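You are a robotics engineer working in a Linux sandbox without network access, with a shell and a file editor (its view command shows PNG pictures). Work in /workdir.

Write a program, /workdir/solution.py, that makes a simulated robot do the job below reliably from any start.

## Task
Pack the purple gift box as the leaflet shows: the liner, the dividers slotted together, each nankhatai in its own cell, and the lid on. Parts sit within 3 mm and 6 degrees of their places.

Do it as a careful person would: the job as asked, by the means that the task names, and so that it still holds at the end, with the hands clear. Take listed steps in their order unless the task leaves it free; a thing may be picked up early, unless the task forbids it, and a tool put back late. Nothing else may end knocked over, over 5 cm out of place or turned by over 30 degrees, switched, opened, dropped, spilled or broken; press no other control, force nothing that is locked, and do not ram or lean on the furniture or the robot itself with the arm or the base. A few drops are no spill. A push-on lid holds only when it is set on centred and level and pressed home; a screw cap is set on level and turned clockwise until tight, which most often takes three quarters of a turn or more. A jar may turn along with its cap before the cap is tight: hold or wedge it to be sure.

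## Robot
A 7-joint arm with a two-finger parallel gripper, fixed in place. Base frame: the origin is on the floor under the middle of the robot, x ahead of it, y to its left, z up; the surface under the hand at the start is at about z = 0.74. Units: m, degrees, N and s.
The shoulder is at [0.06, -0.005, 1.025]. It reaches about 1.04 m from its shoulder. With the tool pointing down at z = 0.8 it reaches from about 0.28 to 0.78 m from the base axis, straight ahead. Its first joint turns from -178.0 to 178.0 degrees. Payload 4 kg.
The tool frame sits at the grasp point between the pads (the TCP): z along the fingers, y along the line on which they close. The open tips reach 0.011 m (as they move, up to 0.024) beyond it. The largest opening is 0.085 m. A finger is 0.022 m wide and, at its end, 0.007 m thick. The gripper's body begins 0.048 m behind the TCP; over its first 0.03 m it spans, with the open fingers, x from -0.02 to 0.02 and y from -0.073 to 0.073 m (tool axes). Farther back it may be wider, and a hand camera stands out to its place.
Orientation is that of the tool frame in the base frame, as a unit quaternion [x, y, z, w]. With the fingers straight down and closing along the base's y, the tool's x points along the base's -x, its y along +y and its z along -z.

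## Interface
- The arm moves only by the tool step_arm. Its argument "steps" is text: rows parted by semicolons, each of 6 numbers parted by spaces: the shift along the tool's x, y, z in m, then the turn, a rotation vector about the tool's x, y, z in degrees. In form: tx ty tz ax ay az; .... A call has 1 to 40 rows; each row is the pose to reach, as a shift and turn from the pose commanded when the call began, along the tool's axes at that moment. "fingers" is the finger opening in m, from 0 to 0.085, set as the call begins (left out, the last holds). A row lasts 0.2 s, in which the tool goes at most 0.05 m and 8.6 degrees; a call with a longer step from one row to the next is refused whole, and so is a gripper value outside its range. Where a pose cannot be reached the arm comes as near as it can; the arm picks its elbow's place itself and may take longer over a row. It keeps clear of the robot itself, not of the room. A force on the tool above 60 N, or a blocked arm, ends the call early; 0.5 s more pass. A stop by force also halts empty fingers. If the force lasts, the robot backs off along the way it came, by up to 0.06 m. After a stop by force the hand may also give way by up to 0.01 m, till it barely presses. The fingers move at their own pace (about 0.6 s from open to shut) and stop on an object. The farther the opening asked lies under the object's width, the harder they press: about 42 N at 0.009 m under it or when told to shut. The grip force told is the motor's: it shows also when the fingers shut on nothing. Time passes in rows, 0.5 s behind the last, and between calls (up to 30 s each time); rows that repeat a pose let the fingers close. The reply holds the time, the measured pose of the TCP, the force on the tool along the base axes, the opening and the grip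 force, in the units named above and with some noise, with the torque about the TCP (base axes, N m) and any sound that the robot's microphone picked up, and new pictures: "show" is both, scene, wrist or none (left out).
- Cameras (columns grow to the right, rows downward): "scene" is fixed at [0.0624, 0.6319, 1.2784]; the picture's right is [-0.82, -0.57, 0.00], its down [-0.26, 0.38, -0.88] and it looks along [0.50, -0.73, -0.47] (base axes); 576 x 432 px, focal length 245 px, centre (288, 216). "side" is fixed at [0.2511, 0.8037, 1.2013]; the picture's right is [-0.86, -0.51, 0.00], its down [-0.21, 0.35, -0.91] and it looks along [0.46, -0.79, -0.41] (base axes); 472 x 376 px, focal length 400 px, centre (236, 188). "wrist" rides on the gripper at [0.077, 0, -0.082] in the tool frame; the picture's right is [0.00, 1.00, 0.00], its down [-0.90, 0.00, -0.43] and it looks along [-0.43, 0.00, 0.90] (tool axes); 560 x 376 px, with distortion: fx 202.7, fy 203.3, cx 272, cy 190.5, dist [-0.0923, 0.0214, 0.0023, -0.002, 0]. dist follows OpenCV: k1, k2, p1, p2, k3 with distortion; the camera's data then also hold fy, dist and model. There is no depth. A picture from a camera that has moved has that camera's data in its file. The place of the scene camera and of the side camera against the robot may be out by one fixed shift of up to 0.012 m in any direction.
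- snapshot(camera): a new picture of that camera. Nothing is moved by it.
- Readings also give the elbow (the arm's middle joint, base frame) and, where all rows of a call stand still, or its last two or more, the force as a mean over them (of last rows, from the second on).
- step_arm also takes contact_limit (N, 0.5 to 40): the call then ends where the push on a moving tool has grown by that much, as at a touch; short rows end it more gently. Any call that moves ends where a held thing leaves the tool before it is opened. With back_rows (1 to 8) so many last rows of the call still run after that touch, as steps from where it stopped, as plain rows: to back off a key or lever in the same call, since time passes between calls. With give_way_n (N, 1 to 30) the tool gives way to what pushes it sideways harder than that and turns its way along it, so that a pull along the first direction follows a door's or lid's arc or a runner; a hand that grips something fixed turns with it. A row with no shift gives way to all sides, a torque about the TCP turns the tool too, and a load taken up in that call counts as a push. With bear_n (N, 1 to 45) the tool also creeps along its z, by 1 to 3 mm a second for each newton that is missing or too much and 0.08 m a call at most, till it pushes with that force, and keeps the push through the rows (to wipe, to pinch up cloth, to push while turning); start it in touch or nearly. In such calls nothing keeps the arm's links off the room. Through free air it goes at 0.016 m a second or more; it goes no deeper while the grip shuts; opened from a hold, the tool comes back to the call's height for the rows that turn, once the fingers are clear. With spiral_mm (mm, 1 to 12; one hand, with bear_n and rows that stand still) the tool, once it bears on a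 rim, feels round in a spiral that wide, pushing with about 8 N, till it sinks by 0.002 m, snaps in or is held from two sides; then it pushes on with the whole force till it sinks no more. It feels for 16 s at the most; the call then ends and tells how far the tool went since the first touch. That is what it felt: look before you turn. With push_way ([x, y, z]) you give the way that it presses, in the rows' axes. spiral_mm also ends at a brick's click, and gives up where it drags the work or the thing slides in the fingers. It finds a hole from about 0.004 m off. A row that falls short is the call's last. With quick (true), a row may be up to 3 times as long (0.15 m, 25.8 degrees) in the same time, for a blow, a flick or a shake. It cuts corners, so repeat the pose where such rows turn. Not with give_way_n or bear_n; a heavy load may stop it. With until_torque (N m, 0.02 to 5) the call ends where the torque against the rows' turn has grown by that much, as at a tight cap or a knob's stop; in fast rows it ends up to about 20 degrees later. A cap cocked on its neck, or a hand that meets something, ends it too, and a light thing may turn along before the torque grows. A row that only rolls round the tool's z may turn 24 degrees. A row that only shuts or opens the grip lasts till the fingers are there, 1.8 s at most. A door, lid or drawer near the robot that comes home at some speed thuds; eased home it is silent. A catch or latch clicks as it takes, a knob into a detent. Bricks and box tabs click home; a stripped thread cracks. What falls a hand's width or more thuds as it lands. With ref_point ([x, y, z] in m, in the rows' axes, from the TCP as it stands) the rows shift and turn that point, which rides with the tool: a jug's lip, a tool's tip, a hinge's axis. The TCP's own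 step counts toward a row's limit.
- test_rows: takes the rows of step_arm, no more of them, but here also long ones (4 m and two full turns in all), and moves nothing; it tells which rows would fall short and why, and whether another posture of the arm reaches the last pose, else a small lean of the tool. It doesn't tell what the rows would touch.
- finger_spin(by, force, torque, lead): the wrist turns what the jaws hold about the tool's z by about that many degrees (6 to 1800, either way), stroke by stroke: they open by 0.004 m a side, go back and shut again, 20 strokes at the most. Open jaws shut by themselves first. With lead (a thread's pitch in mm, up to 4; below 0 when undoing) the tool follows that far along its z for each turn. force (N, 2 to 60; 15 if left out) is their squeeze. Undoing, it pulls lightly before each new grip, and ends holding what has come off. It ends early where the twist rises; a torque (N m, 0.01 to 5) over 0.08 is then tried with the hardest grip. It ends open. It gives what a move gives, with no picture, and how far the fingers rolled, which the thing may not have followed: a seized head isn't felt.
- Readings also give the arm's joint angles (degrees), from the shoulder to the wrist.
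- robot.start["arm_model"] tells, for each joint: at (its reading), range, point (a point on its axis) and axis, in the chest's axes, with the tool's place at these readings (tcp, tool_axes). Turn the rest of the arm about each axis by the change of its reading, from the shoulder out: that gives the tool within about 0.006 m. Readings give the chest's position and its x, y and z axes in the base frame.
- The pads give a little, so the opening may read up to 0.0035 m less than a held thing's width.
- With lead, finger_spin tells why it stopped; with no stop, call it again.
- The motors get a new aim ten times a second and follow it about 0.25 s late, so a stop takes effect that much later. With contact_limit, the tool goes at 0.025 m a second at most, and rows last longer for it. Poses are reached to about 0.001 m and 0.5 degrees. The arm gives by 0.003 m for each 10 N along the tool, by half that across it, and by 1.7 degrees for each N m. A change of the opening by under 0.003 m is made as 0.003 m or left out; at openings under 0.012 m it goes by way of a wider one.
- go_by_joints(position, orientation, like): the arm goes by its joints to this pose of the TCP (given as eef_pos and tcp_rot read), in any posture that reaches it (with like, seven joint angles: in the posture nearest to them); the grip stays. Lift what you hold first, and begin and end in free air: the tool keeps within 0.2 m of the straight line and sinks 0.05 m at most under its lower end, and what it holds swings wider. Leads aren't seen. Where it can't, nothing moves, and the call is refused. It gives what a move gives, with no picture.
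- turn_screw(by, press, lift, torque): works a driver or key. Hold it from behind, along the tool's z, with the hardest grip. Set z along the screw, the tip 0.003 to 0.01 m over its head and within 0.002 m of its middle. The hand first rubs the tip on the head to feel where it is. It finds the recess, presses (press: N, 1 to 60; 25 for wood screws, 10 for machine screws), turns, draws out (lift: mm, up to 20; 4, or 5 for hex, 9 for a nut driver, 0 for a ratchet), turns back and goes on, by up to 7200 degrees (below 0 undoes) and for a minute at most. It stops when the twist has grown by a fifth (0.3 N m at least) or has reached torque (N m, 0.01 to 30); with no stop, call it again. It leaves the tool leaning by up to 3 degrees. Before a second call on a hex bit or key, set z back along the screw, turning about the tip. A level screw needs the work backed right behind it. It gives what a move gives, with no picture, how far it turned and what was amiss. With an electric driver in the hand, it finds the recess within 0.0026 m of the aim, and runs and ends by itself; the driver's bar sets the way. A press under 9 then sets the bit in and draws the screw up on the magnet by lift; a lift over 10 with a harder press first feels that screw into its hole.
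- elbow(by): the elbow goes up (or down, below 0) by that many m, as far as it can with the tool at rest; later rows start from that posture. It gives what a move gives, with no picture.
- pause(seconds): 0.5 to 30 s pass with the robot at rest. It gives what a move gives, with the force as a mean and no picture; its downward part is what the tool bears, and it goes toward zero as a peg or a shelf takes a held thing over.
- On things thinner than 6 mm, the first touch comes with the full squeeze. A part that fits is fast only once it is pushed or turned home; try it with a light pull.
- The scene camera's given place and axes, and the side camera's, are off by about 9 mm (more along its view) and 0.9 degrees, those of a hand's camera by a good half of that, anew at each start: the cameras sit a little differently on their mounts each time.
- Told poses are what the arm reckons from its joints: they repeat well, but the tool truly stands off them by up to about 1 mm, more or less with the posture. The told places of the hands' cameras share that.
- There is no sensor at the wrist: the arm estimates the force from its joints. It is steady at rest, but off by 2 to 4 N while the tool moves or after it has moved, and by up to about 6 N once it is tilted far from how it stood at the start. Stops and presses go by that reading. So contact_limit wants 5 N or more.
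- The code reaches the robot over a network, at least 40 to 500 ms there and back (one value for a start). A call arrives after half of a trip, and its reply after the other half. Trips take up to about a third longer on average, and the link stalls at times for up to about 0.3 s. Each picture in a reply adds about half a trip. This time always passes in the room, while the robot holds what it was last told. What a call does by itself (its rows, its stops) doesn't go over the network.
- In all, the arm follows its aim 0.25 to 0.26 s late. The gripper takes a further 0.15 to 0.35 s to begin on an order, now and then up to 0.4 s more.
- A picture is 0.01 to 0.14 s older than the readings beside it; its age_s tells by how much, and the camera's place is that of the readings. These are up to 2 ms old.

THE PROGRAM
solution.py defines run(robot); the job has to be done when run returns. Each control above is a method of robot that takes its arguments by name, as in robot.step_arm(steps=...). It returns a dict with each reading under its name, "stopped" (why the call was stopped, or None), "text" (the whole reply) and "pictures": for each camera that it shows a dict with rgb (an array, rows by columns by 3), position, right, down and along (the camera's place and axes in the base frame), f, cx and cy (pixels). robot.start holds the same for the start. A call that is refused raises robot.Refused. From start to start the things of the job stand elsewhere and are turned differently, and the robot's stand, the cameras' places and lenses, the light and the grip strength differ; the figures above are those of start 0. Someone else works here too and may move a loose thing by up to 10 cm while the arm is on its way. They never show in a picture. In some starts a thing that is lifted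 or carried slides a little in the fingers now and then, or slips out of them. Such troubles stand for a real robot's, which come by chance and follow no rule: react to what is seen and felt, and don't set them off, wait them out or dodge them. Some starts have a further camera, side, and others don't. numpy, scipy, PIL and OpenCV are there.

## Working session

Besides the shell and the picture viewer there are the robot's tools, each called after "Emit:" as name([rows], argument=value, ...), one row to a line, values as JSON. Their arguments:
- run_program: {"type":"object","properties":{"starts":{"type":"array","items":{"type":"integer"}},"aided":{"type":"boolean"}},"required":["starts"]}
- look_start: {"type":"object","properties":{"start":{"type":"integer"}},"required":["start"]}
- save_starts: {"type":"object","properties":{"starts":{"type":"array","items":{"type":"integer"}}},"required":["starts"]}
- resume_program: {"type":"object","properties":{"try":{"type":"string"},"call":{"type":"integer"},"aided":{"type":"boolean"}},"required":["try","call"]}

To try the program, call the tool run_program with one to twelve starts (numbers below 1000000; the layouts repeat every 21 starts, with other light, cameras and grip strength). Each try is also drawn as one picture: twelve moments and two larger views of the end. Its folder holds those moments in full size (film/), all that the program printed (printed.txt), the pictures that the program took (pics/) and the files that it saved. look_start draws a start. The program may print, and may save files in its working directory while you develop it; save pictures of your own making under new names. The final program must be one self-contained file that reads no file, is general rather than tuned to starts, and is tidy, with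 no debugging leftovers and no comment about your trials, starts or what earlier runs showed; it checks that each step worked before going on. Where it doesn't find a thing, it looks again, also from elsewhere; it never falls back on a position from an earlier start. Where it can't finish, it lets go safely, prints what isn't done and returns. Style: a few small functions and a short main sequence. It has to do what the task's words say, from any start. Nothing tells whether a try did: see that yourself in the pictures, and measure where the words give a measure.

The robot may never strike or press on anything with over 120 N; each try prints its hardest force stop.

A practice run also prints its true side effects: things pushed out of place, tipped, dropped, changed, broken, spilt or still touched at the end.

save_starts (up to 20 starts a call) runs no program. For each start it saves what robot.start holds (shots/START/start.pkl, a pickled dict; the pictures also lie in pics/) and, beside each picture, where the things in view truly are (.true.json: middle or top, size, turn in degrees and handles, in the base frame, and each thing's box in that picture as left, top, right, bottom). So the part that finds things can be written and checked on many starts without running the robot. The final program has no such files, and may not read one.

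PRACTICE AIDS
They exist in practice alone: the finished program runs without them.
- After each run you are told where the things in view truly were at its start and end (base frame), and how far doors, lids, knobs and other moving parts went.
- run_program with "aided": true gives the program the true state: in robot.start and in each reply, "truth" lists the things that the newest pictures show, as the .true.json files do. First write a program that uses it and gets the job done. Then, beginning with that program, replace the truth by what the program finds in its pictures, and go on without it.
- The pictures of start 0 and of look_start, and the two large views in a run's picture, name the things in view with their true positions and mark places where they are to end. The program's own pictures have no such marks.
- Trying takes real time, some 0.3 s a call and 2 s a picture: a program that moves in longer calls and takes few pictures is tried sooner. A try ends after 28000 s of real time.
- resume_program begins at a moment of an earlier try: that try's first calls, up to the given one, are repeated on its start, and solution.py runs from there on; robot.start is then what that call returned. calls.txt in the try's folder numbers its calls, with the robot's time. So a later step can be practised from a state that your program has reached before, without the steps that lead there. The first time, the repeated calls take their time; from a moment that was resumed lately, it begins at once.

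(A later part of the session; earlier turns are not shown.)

```bash
cd /workdir; cat src/f_parts.py; cat dev/e16.py
```

```text
# ---------------------------------------------------------------- liner, dividers and lid
def wall_grips(y, z, rise, cost=0):
    """Pinches on a wall that runs along x, with their costs. They lean so that the camera sees the wall's end."""
    for lean in range(18, 46, 3):
        s = np.sin(np.radians(lean))
        for way in (1, -1):
            yield cost + lean, pinch((0.005 * way * s, y, z + rise * s), 90 - 90 * way, lean, WALL)


def knob_grips():
    for lean in range(15, 64, 3):
        centre = (0, 0, LID[2] + 0.011 + 0.007 * np.sin(np.radians(lean)))
        for heading in range(0, 360, 10):
            yield lean, hand(centre, heading, lean) @ pose((0, 0, 0.007 - tip_of(0.03)))


def lies_true(view, T, edges):
    """Whether a part shows at T, level and at its height."""
    fitted, share = fit(view, T, edges, LOOSE)
    print('   true?', '%.2f' % share, (inv(T) @ fitted)[:3, 3] * 1e3, turn_of(inv(T) @ fitted))  #D
    off = inv(T) @ fitted
    return share > 0.5 and np.all(abs(off[:3, 3]) < (0.003, 0.003, 0.002)) and norm(turn_of(off)) < 1.5


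class Part:
    """A thing that is pinched, carried over its seat and lowered into it.
    Over the seat, it meets the box at the height `entry` and is let go at `release`.
    In the fingers it may slide by `slack` (mm, degrees)."""
    slack = np.array([5, 5, 20, 1e-3, 1e-3, 10])

    def do(self, bench):
        insert(bench, self, *take(bench, self))

    def find(self, bench):
        bench.locate(self.name)
        return bench.where[self.name]

    def put(self, bench, T):
        bench.where[self.name] = T

    def refuge(self, bench, held):
        return bench.arm.aim

    def aside(self, held):
        """Where to hold it so that the camera sees the box: ahead of the seat, and to the left."""
        return np.zeros(3)


class Liner(Part):
    name, base, size, thickness, opening = 'liner', 'box', LINER, WALL, 0.024
    entry, release, seat = BOX[2] - FLOOR, 0.005, pose((0, 0, FLOOR))
    edges, blocks = EDGES['liner'], BLOCKS['liner']
    grips = [grip for y in (-1, 1) for depth, cost in ((0.016, 0), (0.011, 30))
             for grip in wall_grips(y * (LINER[1] - WALL) / 2, LINER[2] - depth, 0.011, cost)]

    def aside(self, held):
        return np.array((0.014, -0.013 * np.sign(held[1, 3]), 0))

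    def done(self, bench):
        view, T = bench.locate('liner'), bench.where['liner']
        T, _ = fit(view, level((*T[:2, 3], bench.table + FLOOR), yaw_of(T)), self.edges)
        floor = view.sample(np.float32(view.colours()['purple']), at(T, corners((0.15, 0.1)))[None])
        if floor.min() > 0.5 and lies_true(view, T, self.edges):
            bench.loose.remove('liner')
            bench.where.update(liner=T, box=raised(T, -FLOOR))
        return 'liner' not in bench.loose


class Lid(Part):
    name, base, size, thickness, opening = 'lid', 'liner', LID, 0.032, 0.055
    entry, release, seat = FLOOR + LINER[2] - BOX[2], -0.002, pose((0, 0, BOX[2] - FLOOR))
    edges, blocks, slack = EDGES['lid'], BLOCKS['lid'], LOOSE
    grips = list(knob_grips())

    def aside(self, held):
        return np.array((-0.055, 0.04, 0))

    def done(self, bench):
        return lies_true(bench.locate('lid'), bench.where['liner'] @ self.seat, self.edges)


class Divider(Part):
    base, thickness, opening, entry, release = 'liner', LONG[1], 0.016, LINER[2], 0.0005
    slack = np.array([1e-3, 3, 20, 1e-3, 1e-3, 3])

    def __init__(self, size, place):
        self.name, self.size = 'long divider' if size == LONG else 'short divider', size
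        self.seat = level((0, place, 0), 0) if size == LONG else level((place, 0, 0), 90)
        self.edges, self.blocks = divider_edges(size), solid_blocks(size)
        self.grips = list(wall_grips(0, size[2] - 0.013, 0.009))
        self.taken = False

    def find(self, bench):
        if not self.taken:
            bench.racked = look_at_rack(bench)
            mine = [(norm((T - bench.where['box'])[:3, 3]), i) for i, (T, size) in enumerate(bench.racked)
                    if size == self.size]
            if mine:
                return bench.racked.pop(min(mine)[1])[0]
        return stand_up(bench, self.size)

    def put(self, bench, T):
        self.taken = True

    def refuge(self, bench, held):
        return over_clearing(bench, inv(held))

    def done(self, bench):
        view = bench.locate('liner')
        T = bench.where['liner'] @ self.seat
        fitted, share = fit(view, T, self.edges, FLAT + (0, 0, 2, 0, 0, 0))
        print('   placed', '%.2f' % share, abs(at(fitted, corners(self.size)) - at(T, corners(self.size))).max(0) * 1e3)  #D
        if share > SEEN and abs(at(fitted, corners(self.size)) - at(T, corners(self.size))).max() < 0.0027:
            bench.seated.append((self.seat, self.size))
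            return True
        return False


def look_at_rack(bench):
    """Finds the rack anew. Gives the dividers in it."""
    def near_side():
        p = bench.where['rack'][:3, 3]
        return at(level(p, bench.arm.bearing(p)), (-0.025, 0, 0))

    before = near_side()
    for views in bench.searches(before, 0.12):
        if (rack := bench.spot('rack', views)) is not None:
            bench.where['rack'] = rack
            close = views[0].tool[2, 3] < TABLE + 0.15 and norm(near_side() - before) < 0.02
            return dividers_in(views[0] if close else bench.look_at(near_side()), rack)
    raise Trouble('the rack is not to be seen')


def dividers_in(view, rack):
    """The poses and sizes of the dividers that stand in the rack."""
    _, b, light = chroma(view.rgb)
    x, y = np.meshgrid(np.arange(-0.13, 0.13, 0.002), np.arange(-0.08, 0.08, 0.001))

    def ridges(frame):
        points = at(frame, np.dstack([x, y, 0 * x + LONG[2]]))
        blue = view.sample(b + light, points)
        ridge = np.tanh(np.clip(blue - np.maximum(np.roll(blue, 3, 0), np.roll(blue, -3, 0)), 0, 1) / 0.25)
        return np.where(view.sees(points), ridge, np.float32(0.5))

    frame = max((rack @ level((0, 0, RACK[2]), yaw) for yaw in np.arange(-6, 6.1, 0.5)),
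                key=lambda frame: np.sum(ridges(frame).mean(1) ** 4))
    ridge, found, sizes = ridges(frame) - 0.5, [], (LONG, SHORT)
    kernels = [np.float32([[-1] * 6 + [1] * round(size[0] / 0.002) + [-1] * 6]) for size in sizes]
    while True:
        score = np.array([cv2.filter2D(ridge, -1, k, borderType=cv2.BORDER_CONSTANT) - 300 * abs(x) for k in kernels])
        if score.max() < 24:
            return found
        k, i, j = np.unravel_index(score.argmax(), score.shape)
        found.append((frame @ pose((x[i, j], y[i, j], 0)), sizes[k]))
        ridge[abs(y - y[i, j]) < 0.012] = -0.5
        print('   divider', sizes[k][0], '%.1f %.1f' % (score.max(), score[1 - k, i].max()), found[-1][0][:3, 3], yaw_of(frame))  #D


def choose_grip(bench, part, source):
    """The part's pose in the tool frame and its seat, for the easiest grip that serves at both ends."""
    arm, options, relief = bench.arm, [], Relief(bench, source[:3, 3], part.name)
    seats = [part.seat, part.seat @ level((0, 0, 0), 180)]
    seat = min(seats, key=lambda seat: abs(yaw_of(inv(source) @ bench.where[part.base] @ seat)))
    for cost, grip in part.grips:
        for seat in seats if isinstance(part, Divider) else [seat]:
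            ends = source @ grip, bench.where[part.base] @ seat @ grip
            poses = [*ends, raised(ends[0], 0.035), raised(ends[1], part.entry + 0.018)]
            if arm.reaches(*poses, reach=REACH + 0.01):
                stretch = [arm.stretch(T) for T in poses]
                options.append((cost + 3000 * max(0.0, max(stretch) - REACH + 0.01) + 30 * np.mean(stretch)
                                + 0.04 * sum(abs(arm.split(T)[3]) for T in ends) + bench.whim(), ends, inv(grip), seat))
    for cost, ends, held, seat in sorted(options, key=lambda option: option[0]):
        points = [at(T, hand_points(part.opening)) for T in ends]
        if bench.off_leaflet(np.concatenate(points)).min() > 0.008 and relief.rise(points[0], 1) < 0:
            print('   grip', '%.1f' % cost, [(round(arm.stretch(T), 3), arm.split(T)[3:].round(0)) for T in ends])  #D
            return held, seat
    raise Trouble(f'the hand cannot get at the {part.name}')


def take(bench, part):
    """Picks a part up. Gives its pose in the tool frame, and its seat."""
    arm = bench.arm
    guess = part.find(bench)
    held, seat = choose_grip(bench, part, guess)
    view = bench.look(raised(guess, 0.035) @ inv(held), fingers=part.opening)
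    slack = LOOSE if tilt_of(guess) > 1 and part.name in bench.loose else FLAT
    source, share = best_fit(fit(view, guess, part.edges, slack, windows=windows) for windows in (NARROW, WIDE))
    print('   take', part.name, '%.2f' % share, (inv(guess) @ source)[:3, 3] * 1e3, source[:3, 3], yaw_of(source))  #D
    if share < SEEN:
        raise Trouble('it is no longer where it was')
    arm.move(raised(source, 0.016) @ inv(held))
    if not arm.lower(source @ inv(held), 8):
        raise Trouble('the fingers met something')
    view = arm.look(fingers=0.0, rest=5)
    print('   gap', arm.gap, arm.reply['finger_force'])  #D
    if not 0.5 * part.thickness < arm.gap < part.thickness + 0.003:
        raise Trouble('the fingers missed it')
    part.put(bench, source)
    held = measure(view, inv(view.tool) @ source, part.edges, FLAT)
    arm.load, bench.refuge = at(held, corners(part.size)), part.refuge(bench, held)
    arm.rise(0.03, pace=0.01)
    return held, seat


def measure(view, held, edges, slack):
    """The pose of a held part in the tool frame, as this view shows it."""
    T = view.tool @ held
    fitted, share = fit(view, T, edges, slack)
    if share < SURE:
        fitted, share = best_fit([(fitted, share)] + [fit(view, raised(T, -slide), edges, slack, windows=WIDE)
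                                                      for slide in (0, 0.005, 0.01) if slack[2] > 1000 * slide])
    print('   held', '%.2f' % share, (inv(T) @ fitted)[:3, 3] * 1e3, turn_of(inv(T) @ fitted))  #D
    if share > SEEN:
        return inv(view.tool) @ fitted
    if shows_at(view, T, edges):
        return held
    raise Trouble('it does not sit in the fingers as it should')


def feel_in(arm, down, short):
    """Lowers the tool to `down`; if the load catches on a rim, a little farther ahead and then farther back.
    Tells whether it fell short by less than `short`."""
    for ahead in (0, 0.0014, -0.0014):
        T = pose(at(level(np.zeros(3), yaw_of(down)), (ahead, 0, 0))) @ down
        if ahead:
            arm.move(raised(T, (arm.tool - T)[2, 3] + 0.002), pace=0.004)
        arm.lower(T, 8, pace=0.003, rest=2)
        print('   feel', (arm.tool - down)[:3, 3] @ level(np.zeros(3), yaw_of(down))[:3, 0] * 1e3, (arm.tool - down)[2, 3] * 1e3)  #D
        if arm.tool[2, 3] < T[2, 3] + short:
            return True
    return False


def insert(bench, part, held, seat):
    """Brings the part in the hand over its seat, lowers it and lets it go."""
    arm = bench.arm
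    for _ in range(5):
        expected = bench.where[part.base] @ seat
        hover = raised(expected, part.entry + 0.018) @ inv(held)
        aside = at(level(np.zeros(3), yaw_of(hover)), part.aside(held))
        view = bench.look(arm.in_reach(pose(aside) @ hover, REACH + 0.01))
        held = measure(view, held, part.edges, part.slack)
        arm.load = at(held, corners(part.size))
        screens = [(view.tool @ held, part.blocks, 0.001)]
        if not (bench.track(part.base, view, screens) or bench.unmoved(part.base, view, screens)):
            raise Trouble('the box is not to be seen')
        goal = bench.where[part.base] @ seat
        if norm(goal[:3, 3] - expected[:3, 3]) > 0.01:
            continue
        arm.move(raised(goal, part.entry + 0.012) @ inv(held))
        arm.settle(raised(goal, part.entry + 0.008) @ inv(held), arm.load)
        held = measure(arm.look(), held, part.edges, part.slack)
        if abs(at(arm.tool @ held, corners(part.size)) - at(arm.tool, arm.load))[:, :2].max() > 0.001:
            continue
        down = raised(arm.aim, (goal - arm.tool @ held)[2, 3] + part.release)
        seated = feel_in(arm, down, 0.002 - min(part.release, 0))
        print('  down', arm.reply['wrist_force'], ((at(arm.tool @ held, corners(part.size)) - at(goal, corners(part.size))) @ goal[:3, :3] * 1e3).round(2)[[0, 3]].tolist())  #D
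        if not seated:
            break
        part.put(bench, goal)
        arm.release(part.thickness + 0.012)
        return arm.rise(0.03, pace=0.015)
    raise Trouble('it does not go in')
_feel = feel_in
_insert = insert
def insert(bench, part, held, seat):
    if isinstance(part, Divider):
        rng = np.random.default_rng(int(abs(bench.arm.tool[0, 3] * 1e6)))
        x = rng.choice([-1, 1]) * rng.uniform(0.0004, 0.0015)
        print('BIAS', '%.2f' % (x * 1e3))
        seat = seat @ pose((x * np.sign(held[0, 0]), 0, 0))
    return _insert(bench, part, held, seat)
_steps = leaflet_steps
def leaflet_steps(): return _steps()[:6]
```

```bash
cd /workdir; cat src/a_geom.py src/c_edges.py
```

```text
"""Packs the gift box: liner, long and short dividers, twelve nankhatai, lid."""
from contextlib import suppress
from functools import cache
from itertools import product

import cv2
import numpy as np
from scipy.ndimage import gaussian_filter1d, map_coordinates
from scipy.optimize import least_squares
from scipy.spatial.transform import Rotation

# ---------------------------------------------------------------- the parts (m)
TABLE = 0.74
BOX = (0.220, 0.168, 0.016)
LINER = (0.2126, 0.1606, 0.024)
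LID = (0.220, 0.168, 0.023)
LONG, SHORT = (0.205, 0.002, 0.018), (0.153, 0.002, 0.018)
RACK = (0.21, 0.13, 0.006)
LEAFLET = (0.427, 0.30)
SLOPE = np.array([0.0, 0.5, 0.866])  # up the leaflet's face, in its own frame
CAKE = (0.042, 0.042, 0.028)
WALL, FLOOR = 0.003, 0.004
PITCH = 0.052
UP = np.array([0.0, 0.0, 1.0])


class Trouble(Exception):
    """A step that did not work."""


# ---------------------------------------------------------------- poses as 4 x 4 matrices
def pose(p=(0, 0, 0), turn=(0, 0, 0)):
    """A shift and a turn (rotation vector, degrees), or an array of them."""
    p, turn = np.broadcast_arrays(np.asarray(p, float), np.asarray(turn, float))
    T = np.zeros((*p.shape[:-1], 4, 4))
    T[..., :3, :3] = Rotation.from_rotvec(turn.reshape(-1, 3).copy(), degrees=True).as_matrix().reshape(*p.shape, 3)
    T[..., :3, 3], T[..., 3, 3] = p, 1
    return T


def level(p, yaw):
    return pose(p, np.multiply.outer(yaw, UP))


def hand(p, heading, lean=0.0):
    """The tool with its camera side toward heading, the fingers leaning that way from straight down."""
    return level(p, heading) @ pose(turn=(0, -lean, 0)) @ pose(turn=(180, 0, 0))


def pinch(p, heading, lean, gap):
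    """The tool with its finger tips, at this opening, on either side of p."""
    return hand(p, heading, lean) @ pose((0, 0, -tip_of(gap)))


def inv(T):
    return np.linalg.inv(T)


def at(T, points):
    return np.asarray(points, float) @ T[:3, :3].T + T[:3, 3]


def raised(T, dz):
    return pose((0, 0, dz)) @ T


def turn_of(T):
    return Rotation.from_matrix(T[:3, :3]).as_rotvec(degrees=True)


def yaw_of(T):
    return np.degrees(np.arctan2(T[1, 0], T[0, 0]))


def tilt_of(T):
    return np.degrees(np.arccos(min(T[2, 2], 1.0)))


def wrap(angle, period=360.0):
    return (angle + period / 2) % period - period / 2


def norm(v):
    return np.linalg.norm(v, axis=-1)


def tip_of(gap):
    """How far the finger tips reach beyond the TCP at this opening."""
    return np.sqrt(0.0575 ** 2 - (gap / 2 - 0.0057) ** 2) - 0.033


def hand_blocks(gap):
    """The fingers, their links and the palm as (low, high) corners in the tool frame."""
    y, z = gap / 2, tip_of(gap)
    blocks = [((-0.02, -0.04, -0.085), (0.02, 0.04, -0.048))]
    for x, y0, y1, z0, z1 in ((0.011, y, y + 0.008, z - 0.018, z), (0.011, y, y + 0.013, z - 0.036, z - 0.018),
                              (0.0195, y - 0.002, y + 0.03, z - 0.06, z - 0.036),
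                              (0.0195, min(y, 0.012), 0.073, -0.085, z - 0.052)):
        blocks += [((-x, y0, z0), (x, y1, z1)), ((-x, -y1, z0), (x, -y0, z1))]
    return blocks


@cache
def hand_points(gap):
    """Points all over the hand, its camera and the wrist."""
    blocks = hand_blocks(gap) + [((0.04, -0.025, -0.115), (0.112, 0.025, -0.068)),
                                 ((-0.058, -0.02, -0.125), (0.04, 0.02, -0.082)),
                                 ((0.0, -0.046, -0.16), (0.085, 0.046, -0.125)),
                                 ((-0.042, -0.042, -0.3), (0.042, 0.042, -0.085))]
    points = []
    for low, high in blocks:
        spacing = 0.006 if high[2] > -0.02 else 0.014
        ticks = [np.linspace(a, b, 2 + int((b - a) / spacing)) for a, b in zip(low, high)]
        grid = np.stack(np.meshgrid(*ticks), -1).reshape(-1, 3)
        points.append(grid[np.any((grid == low) | (grid == high), 1)])
    return np.concatenate(points)


def corners(size):
    return np.array([(x * size[0] / 2, y * size[1] / 2, 0) for x in (-1, 1) for y in (-1, 1)])


def solid_blocks(size):
    return [((-size[0] / 2, -size[1] / 2, 0), (size[0] / 2, size[1] / 2, size[2]))]


def wall_blocks(size):
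    a, b, h = size[0] / 2, size[1] / 2, size[2]
    return [((-a, -b, 0), (a, WALL - b, h)), ((-a, b - WALL, 0), (a, b, h)),
            ((-a, -b, 0), (WALL - a, b, h)), ((a - WALL, -b, 0), (a, b, h))]


def shadowed(eye, points, T, blocks, margin):
    """Which points the blocks (in frame T) hide from the eye."""
    origin = at(inv(T), eye)
    way = at(inv(T), points) - origin + 1e-12
    hit = np.zeros(way.shape[:-1], bool)
    for low, high in blocks:
        a, b = (np.array(low) - margin - origin) / way, (np.array(high) + margin - origin) / way
        near, far = np.minimum(a, b).max(-1), np.maximum(a, b).min(-1)
        hit |= (near < far) & (near < 1) & (far > 0)
    return hit


# ---------------------------------------------------------------- fitting parts to their edges
GREEN, GREENISH, GOLD, WHITE = (0, 1, 0), (-0.6, 1, -0.4), (1, 0, -0.5), (0, 0, 1)
PURPLE, LIGHT, PAPER = (0.7, 0, 0.7), (0.3, 0.4, 0.3), (1, -0.6, 0)


class Edge:
    """Points on a part's edge. The channel rises toward `across`; with a width, it is a bright strip.
    The edge counts only where the camera is at least `slant` off it toward `side`."""

    def __init__(self, points, along, across, channel, width=0.0, side=(0, 0, 0), slant=0.01):
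        self.points = np.array(points, float).reshape(-1, 3)
        self.along, self.across, self.side = (np.array(v, float) for v in (along, across, side))
        self.channel, self.width, self.slant = np.array(channel, np.float32), width, slant * norm(self.side)


def outline(size, z, channel, inset=0.0, rise=1, side=0, width=0.0):
    """The four sides of a rectangle; rise and side are +1 for outward and -1 for inward."""
    edges = []
    for out in np.array([(1, 0, 0), (-1, 0, 0), (0, 1, 0), (0, -1, 0)]):
        along = np.cross(UP, out)
        reach, half = abs(out[:2]) @ size[:2] / 2 - inset, abs(along[:2]) @ size[:2] / 2 - inset - 0.007
        points = out * reach + UP * z + np.outer(np.linspace(-half, half, int(half / 0.002)), along)
        edges.append(Edge(points, along, out * rise, channel, width, out * side))
    return edges


def find_edge(view, T, edge, window, screens):
    """Looks across an edge for it: the part's points that are in sight, where they show, the normals
    in the picture, which of them were found, and whether they run along x."""
    world, R = at(T, edge.points), T[:3, :3]
    keep = (view.camera[:3, 3] - world) @ R @ edge.side >= edge.slant
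    keep[keep] = view.sees(world[keep], screens)
    if not keep.any():
        return None
    world = world[keep]
    uv = view.project(world)
    tangent = view.project(world + 1e-4 * R @ edge.along) - uv
    tangent /= norm(tangent)[:, None]
    normal = tangent[:, ::-1] * (1, -1)
    scale = np.sum((view.project(world + 1e-4 * R @ edge.across) - uv) * normal, 1) / 1e-4
    normal *= np.sign(scale)[:, None]
    half = np.maximum(abs(scale) * edge.width / 2, 0.9) * (edge.width > 0)
    steps = np.arange(-window, window + 0.01, 0.25)
    image = view.rgb @ edge.channel

    def slope(shift):
        s = np.arange(-window - 2, window + 2.01, 0.25) + shift[:, None]
        grid = (uv[:, None, None] + s[..., None, None] * normal[:, None, None]
                + np.arange(-1, 2)[:, None] * tangent[:, None, None])
        profile = map_coordinates(image, [grid[..., 1], grid[..., 0]], order=1, mode='nearest').mean(2)
        return 4 * gaussian_filter1d(profile, 2, axis=1, order=1)[:, 8:-8]

    flanks = [slope(-half), -slope(half)] if edge.width else [slope(half)]
    score = np.min(flanks, 0) + 0.3 * np.mean(flanks, 0)
    peak = (score * (1 - 0.3 * (steps / window) ** 2)).argmax(1)
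    rows, offset, found = np.arange(len(uv)), 0, True
    for flank in flanks:
        near = np.where(abs(np.arange(len(steps)) - peak[:, None]) <= 3, flank, -np.inf).argmax(1)
        i = np.clip(near, 1, len(steps) - 2)
        a, b, c = flank[rows, i - 1], flank[rows, i], flank[rows, i + 1]
        found = found & (b > 2.5) & (b >= a) & (b >= c)
        offset = offset + (steps[i] + np.clip(0.125 * (a - c) / np.minimum(a - 2 * b + c, -1e-6), -0.2, 0.2))
    uv += normal * (offset / len(flanks))[:, None]
    return edge.points[keep], uv, normal, found, np.full(len(uv), edge.along[0] != 0)


class Sighting:
    """All the edge points of a part that one view shows."""

    def __init__(self, view, T, edges, window, screens=()):
        hits = [h for h in (find_edge(view, T, e, window, screens) for e in edges) if h]
        hits.append((np.zeros((0, 3)), np.zeros((0, 2)), np.zeros((0, 2)), np.zeros(0, bool), np.zeros(0, bool)))
        points, uv, normal, found, way = (np.concatenate(column) for column in zip(*hits))
        self.view, self.expected = view, np.bincount(way, minlength=2)
        self.points, self.uv, self.normal, self.way = points[found], uv[found], normal[found], way[found]

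    def errors(self, in_camera):
        return np.sum((self.view.pixels(at(in_camera, self.points)) - self.uv) * self.normal, 1)

    def share(self, T):
        """The share of the expected points that lie where this pose puts them, in the worse of the two directions."""
        agree = abs(self.errors(inv(self.view.camera) @ T)) < 0.8
        return min(np.bincount(self.way[agree], minlength=2) / np.maximum(self.expected, 10))


def nudge(x):
    """A pose from millimetres and degrees."""
    x = np.asarray(x)
    return pose(x[..., :3] / 1000, x[..., 3:6])


def solve(errors, x, slack, window):
    """Robust least squares of pixel errors, with x held near zero within its slack."""
    scale = max(0.25, window / 6)

    def cost(x):
        e = errors(x)
        return np.r_[np.sign(e) * np.sqrt(np.log1p((e / scale) ** 2)) * scale, x / slack]
    return least_squares(cost, x, x_scale=np.minimum(slack, 1), max_nfev=15).x


FLAT = np.array([30, 30, 1e-3, 1e-3, 1e-3, 10])  # how far a part may be off (mm, degrees) when it lies on something
LOOSE = np.array([30, 30, 20, 10, 10, 10])
NARROW, WIDE = (7, 4, 2, 1.5), (14, 7, 4, 2, 1.5)  # how far from where they are expected edges are sought (px)
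SURE, SEEN, FAINT = 0.75, 0.36, 0.15  # shares of a part's edge points: beyond doubt, enough to measure, a trace


def fit(view, T, edges, slack=FLAT, screens=(), windows=NARROW):
    """The pose near T that best explains a part's edges, and the share of edge points that agree."""
    x, in_camera = np.zeros(6), inv(view.camera) @ T
    for window in windows:
        sighting = Sighting(view, T @ nudge(x), edges, window, screens)
        x = solve(lambda x: sighting.errors(in_camera @ nudge(x)), x, slack, window)
    return T @ nudge(x), sighting.share(T @ nudge(x))


def best_fit(fits):
    """The best of these fits, or the first that leaves nothing to be wished for."""
    best = (None, -1)
    for result in fits:
        best = max(best, result, key=lambda result: result[1])
        if best[1] > 0.95:
            break
    return best


def shows_at(view, T, edges, screens=()):
    """Whether a part shows, if only faintly, about where it is thought to be."""
    fitted, share = fit(view, T, edges, FLAT, screens)
    print('   shows', '%.2f' % share, abs(at(fitted - T, corners(BOX))).max() * 1e3)  #D
    return share > FAINT and abs(at(fitted - T, corners(BOX))).max() < 0.003


def divider_edges(size):
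    """The ends of a standing divider's top, and that edge of it which is away from the camera."""
    half, top = size[0] / 2, size[2]
    x = np.arange(0.008 - half, half - 0.007, 0.002)
    line = np.outer(x[abs(wrap(x - (size == SHORT) * PITCH / 2, PITCH)) > 0.005], (1, 0, 0)) + top * UP
    ends = [Edge([(s * half, 0, top)] * 10, (0, 1, 0), (-s, 0, 0), WHITE) for s in (-1, 1)]
    sides = [Edge(line + (0, s * 0.0011, 0), (1, 0, 0), (0, -s, 0), WHITE, side=(0, -s, 0), slant=0) for s in (-1, 1)]
    return ends + sides


def leaflet_edges():
    half = LEAFLET[0] / 2
    sides = [Edge((end * half, 0, 0) + np.outer(np.linspace(0.01, 0.15, 30), SLOPE), SLOPE, (-end, 0, 0), PAPER)
             for end in (-1, 1)]
    return sides + [Edge(np.outer(np.linspace(-half, half, 80), (1, 0, 0)), (1, 0, 0), SLOPE, PAPER)]


EDGES = dict(box=outline(BOX, BOX[2], GREENISH, side=-1) + outline(BOX, 0, GREEN, side=1)
             + outline(BOX, BOX[2], PURPLE, inset=WALL, side=-1) + outline(BOX, BOX[2], PURPLE, rise=-1, side=1),
             liner=outline(LINER, LINER[2], GOLD, inset=WALL / 2, width=WALL),
             lid=outline((0.2, 0.1483), LID[2], LIGHT, width=0.0012))


def calibrate(eye, views, parts):
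    """Refines the camera's mount from views of parts (pose, edges) on the table.
    Gives the parts' poses and the share of edge points that agree."""
    x = np.zeros(7 + 3 * len(parts))
    slack = np.r_[30, 30, 30, 3, 3, 3, 3, [30, 30, 10] * len(parts)]
    tools = [view.tool for view in views]

    def poses(x):
        return [T @ nudge([dx, dy, x[6], 0, 0, yaw]) for (T, _), (dx, dy, yaw) in zip(parts, x[7:].reshape(-1, 3))]

    def errors(x):
        mount, placed = eye.told @ nudge(x), poses(x)
        return np.concatenate([s.errors(inv(tool @ mount) @ T)
                               for tool, row in zip(tools, sightings) for s, T in zip(row, placed)])

    for window in (12, 8, 5, 3, 2, 1.5):
        sightings = [[Sighting(view, T, edges, window) for T, (_, edges) in zip(poses(x), parts)] for view in views]
        x = solve(errors, x, slack, window)
        eye.mount = eye.told @ nudge(x)
    return poses(x), min(row[0].share(poses(x)[0]) for row in sightings)
```

```bash
cd /workdir; cat src/b_view.py src/d_arm.py
```

```text
# ---------------------------------------------------------------- pictures
class Eye:
    """The hand camera's mount and white balance, both refined while the job runs."""

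    def __init__(self):
        self.told = self.mount = pose((0.077, 0, -0.0817), (0, -25.5, 0)) @ pose(turn=(0, 0, 90))
        self.white = np.ones(3, np.float32)


def tool_of(reply):
    return pose(reply['eef_pos'], Rotation.from_quat(reply['tcp_rot']).as_rotvec(degrees=True))


def camera_of(picture):
    axes = np.c_[picture['right'], picture['down'], picture['along']]
    return pose(picture['position'], Rotation.from_matrix(axes).as_rotvec(degrees=True))


def chroma(rgb):
    """Log ratios red/green and blue/green, and the log of green."""
    logs = np.log(rgb + 6)
    return logs[..., 0] - logs[..., 1], logs[..., 2] - logs[..., 1], logs[..., 1]


class View:
    """A picture of the hand camera, with the tool's pose."""

    def __init__(self, reply, eye):
        self.picture, self.eye = reply['pictures']['wrist'], eye
        self.raw = self.picture['rgb'].astype(np.float32)
        self.gap = reply['finger_gap']
        self.reading = tool_of(reply)

    @property
    def tool(self):
        T = camera_of(self.picture) @ inv(self.eye.told)  # the camera's axes are told more finely
        T[:3, 3] = self.reading[:3, 3]
        return T

    @property
    def camera(self):
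        return self.tool @ self.eye.mount

    @property
    def rgb(self):
        return (self.raw + 6) * self.eye.white - 6

    def pixels(self, local):
        """Pixels of points given in the camera's frame; far outside for those behind it."""
        p = self.picture
        depth = np.maximum(local[..., 2], 1e-3)
        x, y = local[..., 0] / depth, local[..., 1] / depth
        k1, k2, p1, p2, k3 = p.get('dist', np.zeros(5))
        r = x * x + y * y
        s = 1 + r * (k1 + r * (k2 + r * k3))
        return np.stack([p['cx'] + p['f'] * (x * s + 2 * p1 * x * y + p2 * (r + 2 * x * x)),
                         p['cy'] + p.get('fy', p['f']) * (y * s + p1 * (r + 2 * y * y) + 2 * p2 * x * y)], -1)

    def project(self, points):
        return self.pixels(at(inv(self.camera), points))

    def framed(self, points, border=4):
        uv = self.project(points)
        return np.all((uv > border) & (uv < np.array(self.raw.shape[1::-1]) - 1 - border), -1)

    def sees(self, points, screens=(), border=4):
        """Which points are in the picture and hidden neither by the hand nor by screens (pose, blocks, margin)."""
        seen = self.framed(points, border)
        for T, blocks, margin in [(self.tool, hand_blocks(self.gap), 0.002), *screens]:
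            seen[seen] = ~shadowed(self.camera[:3, 3], points[seen], T, blocks, margin)
        return seen

    def hand_mask(self):
        """The pixels that the hand covers, and the picture's border."""
        mask = np.ones(self.raw.shape[:2], np.uint8)
        mask[2:-2, 2:-2] = 0
        for block in hand_blocks(self.gap):
            points = at(self.tool, np.stack(np.meshgrid(*np.linspace(*block, 6).T), -1).reshape(-1, 3))
            if (near := self.framed(points, -60)).any():
                cv2.fillConvexPoly(mask, cv2.convexHull(np.int32(self.project(points[near]))), 1)
        return cv2.dilate(mask, np.ones((5, 5))) > 0

    def sample(self, image, points):
        uv = np.clip(self.project(points), -9, 9999).astype(np.float32)
        return cv2.remap(image, uv[..., 0], uv[..., 1], cv2.INTER_LINEAR, borderMode=cv2.BORDER_REPLICATE)

    def tones(self, blur):
        """The picture's chroma, its light as against the table's, and where the table shows."""
        a, b, light = chroma(np.maximum(cv2.GaussianBlur(self.rgb, (0, 0), blur), 0))
        table = (np.hypot(a + 0.15, b + 0.07) < 0.1) & (a < -0.07) & (light > 3.5)
        return a, b, light - (np.median(light[table]) if table.sum() > 2000 else 4.8), table

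    def colours(self):
        """Masks of the colours that the things have."""
        a, b, light, table = self.tones(0.8)
        return dict(
            table=table,
            purple=(a > 0.15) & (b > 0.3 * a) & (light < -0.25),
            gold=(b < -0.35) & (a > -0.02) & (a < -0.3 * b),
            brass=(b < -0.2) & (a > -0.02),
            knob=(b < -0.8) & (a > 0.25),
            wood=(a > 0.1) & (b < -1.05 * a) & (b > -3 * a) & (b > -0.7),
            pistachio=(b < -0.28) & (a < 0.02),
            rose=(a > 0.08) & (b > -0.05) & ((b < 0.02 + 0.22 * a) & (light > -0.7) | (a > 0.55) & (b < 0.45 * a)),
            cocoa=(a > 0.16) & (b < -0.35 * a) & (b > -1.15 * a) & (light < 0.25))


def balance(eye, views):
    """Sets the white balance by the table top, the greenest of the large things."""
    a, b, light = chroma(np.concatenate([cv2.blur(v.raw, (5, 5))[::3, ::3] for v in views]))
    a, b = a[light > 3.8], b[light > 3.8]
    green = abs(a + b / 2 - np.percentile(a + b / 2, 8)) < 0.05
    eye.white = np.exp([-0.15 - np.median(a[green]), 0, -0.07 - np.median(b[green])]).astype(np.float32)


class Plan:
    """Colour masks of several views, laid over a level plane and seen from above."""

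    def __init__(self, views, centre, half, height, step, screens=()):
        self.step = step
        ticks = np.arange(-half, half, step)
        x, y = np.meshgrid(centre[0] + ticks, centre[1] + ticks)
        self.points = np.dstack([x, y, np.full_like(x, height)])
        self.masks, total = {}, 1e-6
        for view in views:
            weight = view.sees(self.points, screens) / norm(self.points - view.camera[:3, 3]) ** 6
            total = total + weight
            for name, mask in view.colours().items():
                self.masks[name] = self.masks.get(name, 0) + weight * view.sample(mask.astype(np.float32), self.points)
        self.masks = {name: (mask / total).astype(np.float32) for name, mask in self.masks.items()}
        self.seen = (total > 1e-5).astype(np.float32)

    def rectangle(self, terms, size):
        """The level pose and score of the best match. A term is (image, from, to, weight): the image's mean
        over the band between these two distances outside the rectangle's outline."""
        n = int(np.hypot(*size[:2]) / 2 / self.step) + 8
        x, y = np.meshgrid(*[np.arange(-n, n + 1) * self.step] * 2)
        best = (None, -np.inf)
        for yaw in range(0, 180, 3):
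            c, s = np.cos(np.radians(yaw)), np.sin(np.radians(yaw))
            out = np.maximum(abs(c * x + s * y) - size[0] / 2, abs(c * y - s * x) - size[1] / 2)
            score = 0
            for image, lo, hi, weight in terms:
                band = ((out > lo) & (out <= hi)).astype(np.float32)
                score = score + weight * cv2.filter2D(image, -1, band / band.sum(), borderType=cv2.BORDER_CONSTANT)
            i = np.unravel_index(score.argmax(), score.shape)
            if score[i] > best[1]:
                best = (level((*self.points[i][:2], TABLE), yaw), score[i])
        return best

    def find(self, name, rigour=1.0):
        """The rough pose of a thing, by its colours inside and round its outline; None if it does not show."""
        purple, knob, brass, wood, table = (self.masks[c] for c in ('purple', 'knob', 'brass', 'wood', 'table'))
        size, least, terms = {
            'box': (BOX, 0.7, [(purple, -1, 0, 1), (purple, 0.004, 0.016, -0.5), (knob, -1, -0.06, -3)]),
            'lid': (LID, 0.9, [(purple, -0.05, 0, 1), (purple, 0.004, 0.016, -0.5), (knob, -1, -0.06, 2)]),
            'liner': (LINER, 0.5, [(brass, -0.007, 0.004, 1), (brass, -1, -0.025, -1)]),
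            'rack': (RACK, 0.4, [(wood, -1, 0, 1), (wood, 0.004, 0.016, -1), (table, 0.004, 0.016, 0.2)]),
        }[name]
        T, score = self.rectangle(terms, size)
        print('   find', name, '%.2f' % score)  #D
        return T if score > rigour * least else None


# ---------------------------------------------------------------- the arm
HAND_LENGTH = 0.31   # from the wrist's centre to the TCP
REACH = 0.722        # from the shoulder to the wrist's centre, with the elbow still a little bent
FOLDED = 0.3         # the same, with the elbow bent nearly to its end


class Arm:
    def __init__(self, robot):
        self.robot, self.reply = robot, robot.start
        self.aim = self.tool
        self.eye = Eye()
        self.load = np.zeros((0, 3))  # the corners of what the hand holds, in the tool frame
        self.left_at = self.aim       # where it last parted with a thing
        self.shoulder = np.array(robot.start['chest position']) + robot.start['arm_model']['point'][1]

    @property
    def tool(self):
        return tool_of(self.reply)

    @property
    def gap(self):
        return self.reply['finger_gap']

    @property
    def holding(self):
        return len(self.load) > 0 and self.gap > 0.001

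    def bearing(self, p):
        return np.degrees(np.arctan2(p[1] - self.shoulder[1], p[0] - self.shoulder[0]))

    def stretch(self, T):
        return norm(at(T, (0, 0, -HAND_LENGTH)) - self.shoulder)

    def reaches(self, *poses, reach=REACH):
        return all(FOLDED < self.stretch(T) < reach and abs(self.split(T)[3]) < 135 for T in poses)

    def in_reach(self, T, reach=REACH):
        """T, shifted on the level to or from the shoulder as far as the arm needs."""
        arm = at(T, (0, 0, -HAND_LENGTH)) - self.shoulder
        span = np.sqrt(np.maximum(np.square([FOLDED, reach]) - arm[2] ** 2, 0))
        return pose((*(arm[:2] * (np.clip(norm(arm[:2]), *span) / norm(arm[:2]) - 1)), 0)) @ T

    def polar(self, radius, bearing, z):
        return at(level((*self.shoulder[:2], z), bearing), (radius, 0, 0))

    def split(self, T):
        """A pose as wrist x and y, TCP height, heading from the wrist's bearing, and lean (rotation vector)."""
        wrist = at(T, (0, 0, -HAND_LENGTH))
        axis = np.cross(-UP, T[:3, 2])
        lean = axis / max(norm(axis), 1e-9) * np.degrees(np.arccos(np.clip(-T[2, 2], -1, 1)))
        heading = yaw_of(pose(turn=-lean) @ T)
        return np.r_[wrist[:2], T[2, 3], wrap(heading - self.bearing(wrist)), at(level(np.zeros(3), -heading), lean)]

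    def join(self, v):
        T = level(np.zeros(3), self.bearing(v) + v[3]) @ pose(turn=v[4:]) @ pose(turn=(180, 0, 0))
        T[:3, 3] = *(v[:2] + HAND_LENGTH * T[:2, 2]), v[2]
        return T

    def between(self, A, B, pace):
        """Row poses from A to B that stay within reach and never wind the wrist up."""
        a, b = self.split(A), self.split(B)
        for n in range(1, 400):
            poses = [A] + [self.in_reach(self.join(a + (b - a) * i / n), np.inf) for i in range(1, n)] + [B]
            steps = [inv(P) @ Q for P, Q in zip(poses, poses[1:])]
            if all(norm(S[:3, 3]) <= pace * 1.001 and norm(turn_of(S)) <= min(8.2, 400 * pace) for S in steps):
                break
        return poses[1:]

    def step(self, poses, **options):
        """One call. Keeps the aim in step with the pose that the robot was told. Tells whether it ran to its end."""
        rows = [np.r_[S[:3, 3], turn_of(S)] for S in (inv(self.aim) @ T for T in poses)]
        self.reply = self.robot.step_arm(steps='; '.join(' '.join(f'{v:.6f}' for v in row) for row in rows), **options)
        if self.reply['stopped'] or 'out of reach' in self.reply['text']:
            print('   STOP', self.reply['stopped'], '|', self.reply['text'].split('time:')[0][:200], self.reply['wrist_force'], (self.tool[:3, 3] - poses[-1][:3, 3]) * 1e3)  #D
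            way, gone = (poses[-1] - self.aim)[:3, 3], (self.tool - self.aim)[:3, 3]
            on_line = "row's line" in str(self.reply['stopped'])
            self.aim = pose(way * (way @ gone) / (way @ way + 1e-12)) @ self.aim if on_line else self.tool
            if 'left the tool' not in str(self.reply['stopped']):
                return False
            self.unload()
            raise Trouble('it slipped out of the fingers')
        miss = inv(poses[-1]) @ self.tool
        follow = 0 if 'contact_limit' in options else 0.25 / max(1.0, norm(miss[:3, 3]) / 0.0015)
        self.aim = poses[-1] @ pose(follow * miss[:3, 3], follow * turn_of(miss))
        return True

    def attempt(self, *waypoints, pace=0.045, rest=1, show='none', **options):
        """Goes through the waypoints. Tells whether it got to the last."""
        poses = [self.aim]
        for T in waypoints:
            poses += self.between(poses[-1], T, pace)
        poses = poses[1:] + [poses[-1]] * rest
        while poses:
            batch, poses = poses[:30], poses[30:]
            if not self.step(batch, show='none' if poses else show, **options):
                return False
        return True

    def move(self, *waypoints, **options):
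        if not self.attempt(*waypoints, **options):
            raise Trouble(f"the arm stopped short: {self.reply['stopped'] or 'out of reach'}")

    def lower(self, T, limit, **options):
        """Comes down to T by feel. Tells whether it got there; one stop may be the force reading's noise."""
        return any(self.attempt(T, contact_limit=limit, **options) or norm(self.tool[:3, 3] - T[:3, 3]) < 0.0012
                   for _ in range(2))

    def rise(self, height, **options):
        self.move(self.in_reach(raised(self.aim, height), REACH + 0.01), **options)

    def look(self, *waypoints, rest=2, **options):
        self.move(*(waypoints or [self.aim]), rest=rest, show='wrist', **options)
        return View(self.reply, self.eye)

    def grip(self, opening):
        self.step([self.aim] * 5, fingers=opening)

    def squeeze(self):
        """The grip force, as the mean of the last reading and a new one."""
        last = self.reply['finger_force']
        self.step([self.aim])
        return (last + self.reply['finger_force']) / 2

    def unload(self):
        if len(self.load):
            self.load, self.left_at = self.load[:0], self.aim

    def release(self, opening):
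        self.unload()
        self.grip(opening)

    def settle(self, T, points):
        """The joints stick a little: comes to T afresh until these points of the tool stand true in plan."""
        bias = np.zeros(3)
        for attempt in range(14):
            side = (-1) ** attempt
            aside = pose((0, 0, 0.004)) @ T @ pose((0.002 * side, 0.002 * side, 0), (0, 0, 2.5 * side))
            self.move(aside, pose(bias) @ T, pace=0.01, rest=2)
            miss = (at(self.tool, points) - at(T, points))[:, :2]
            if abs(miss).max() < 0.0004 * (1 + attempt / 10):
                break
            bias[:2] -= 0.3 * miss.mean(0)
        print('   settle', attempt, (miss * 1e3).round(2).tolist())  #D

    def lift_elbow(self):
        self.reply = self.robot.elbow(by=0.3)

    def unfold(self, bearing):
        """Goes to a pose high over the table, with the elbow up and the wrist in the middle of its range."""
        T = hand(self.polar(0.43, bearing, 1.1), bearing, 32)
        with suppress(self.robot.Refused):
            self.reply = self.robot.go_by_joints(position=T[:3, 3].tolist(), like=[-bearing, 10, 0, 100, 0, 40, 0],
                                                 orientation=Rotation.from_matrix(T[:3, :3]).as_quat().tolist())
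            self.aim = T

    def unwind(self, stuck=False):
        """Undoes it if the wrist is about to flip over or the elbow has swung out."""
        upper_arm, forearm = np.abs(self.reply['joint angles'])[[2, 4]]
        if stuck or forearm > 75:
            print('   UNWIND', self.reply['joint angles'])  #D
            self.rise(1.1 - self.aim[2, 3])
            self.unfold(self.bearing(self.aim[:3, 3]))
            print('   unwound', self.reply['joint angles'])  #D
        elif upper_arm > 50 and self.reply['elbow'][2] < 1.25:
            print('   elbow', self.reply['joint angles'])  #D
            self.lift_elbow()
```

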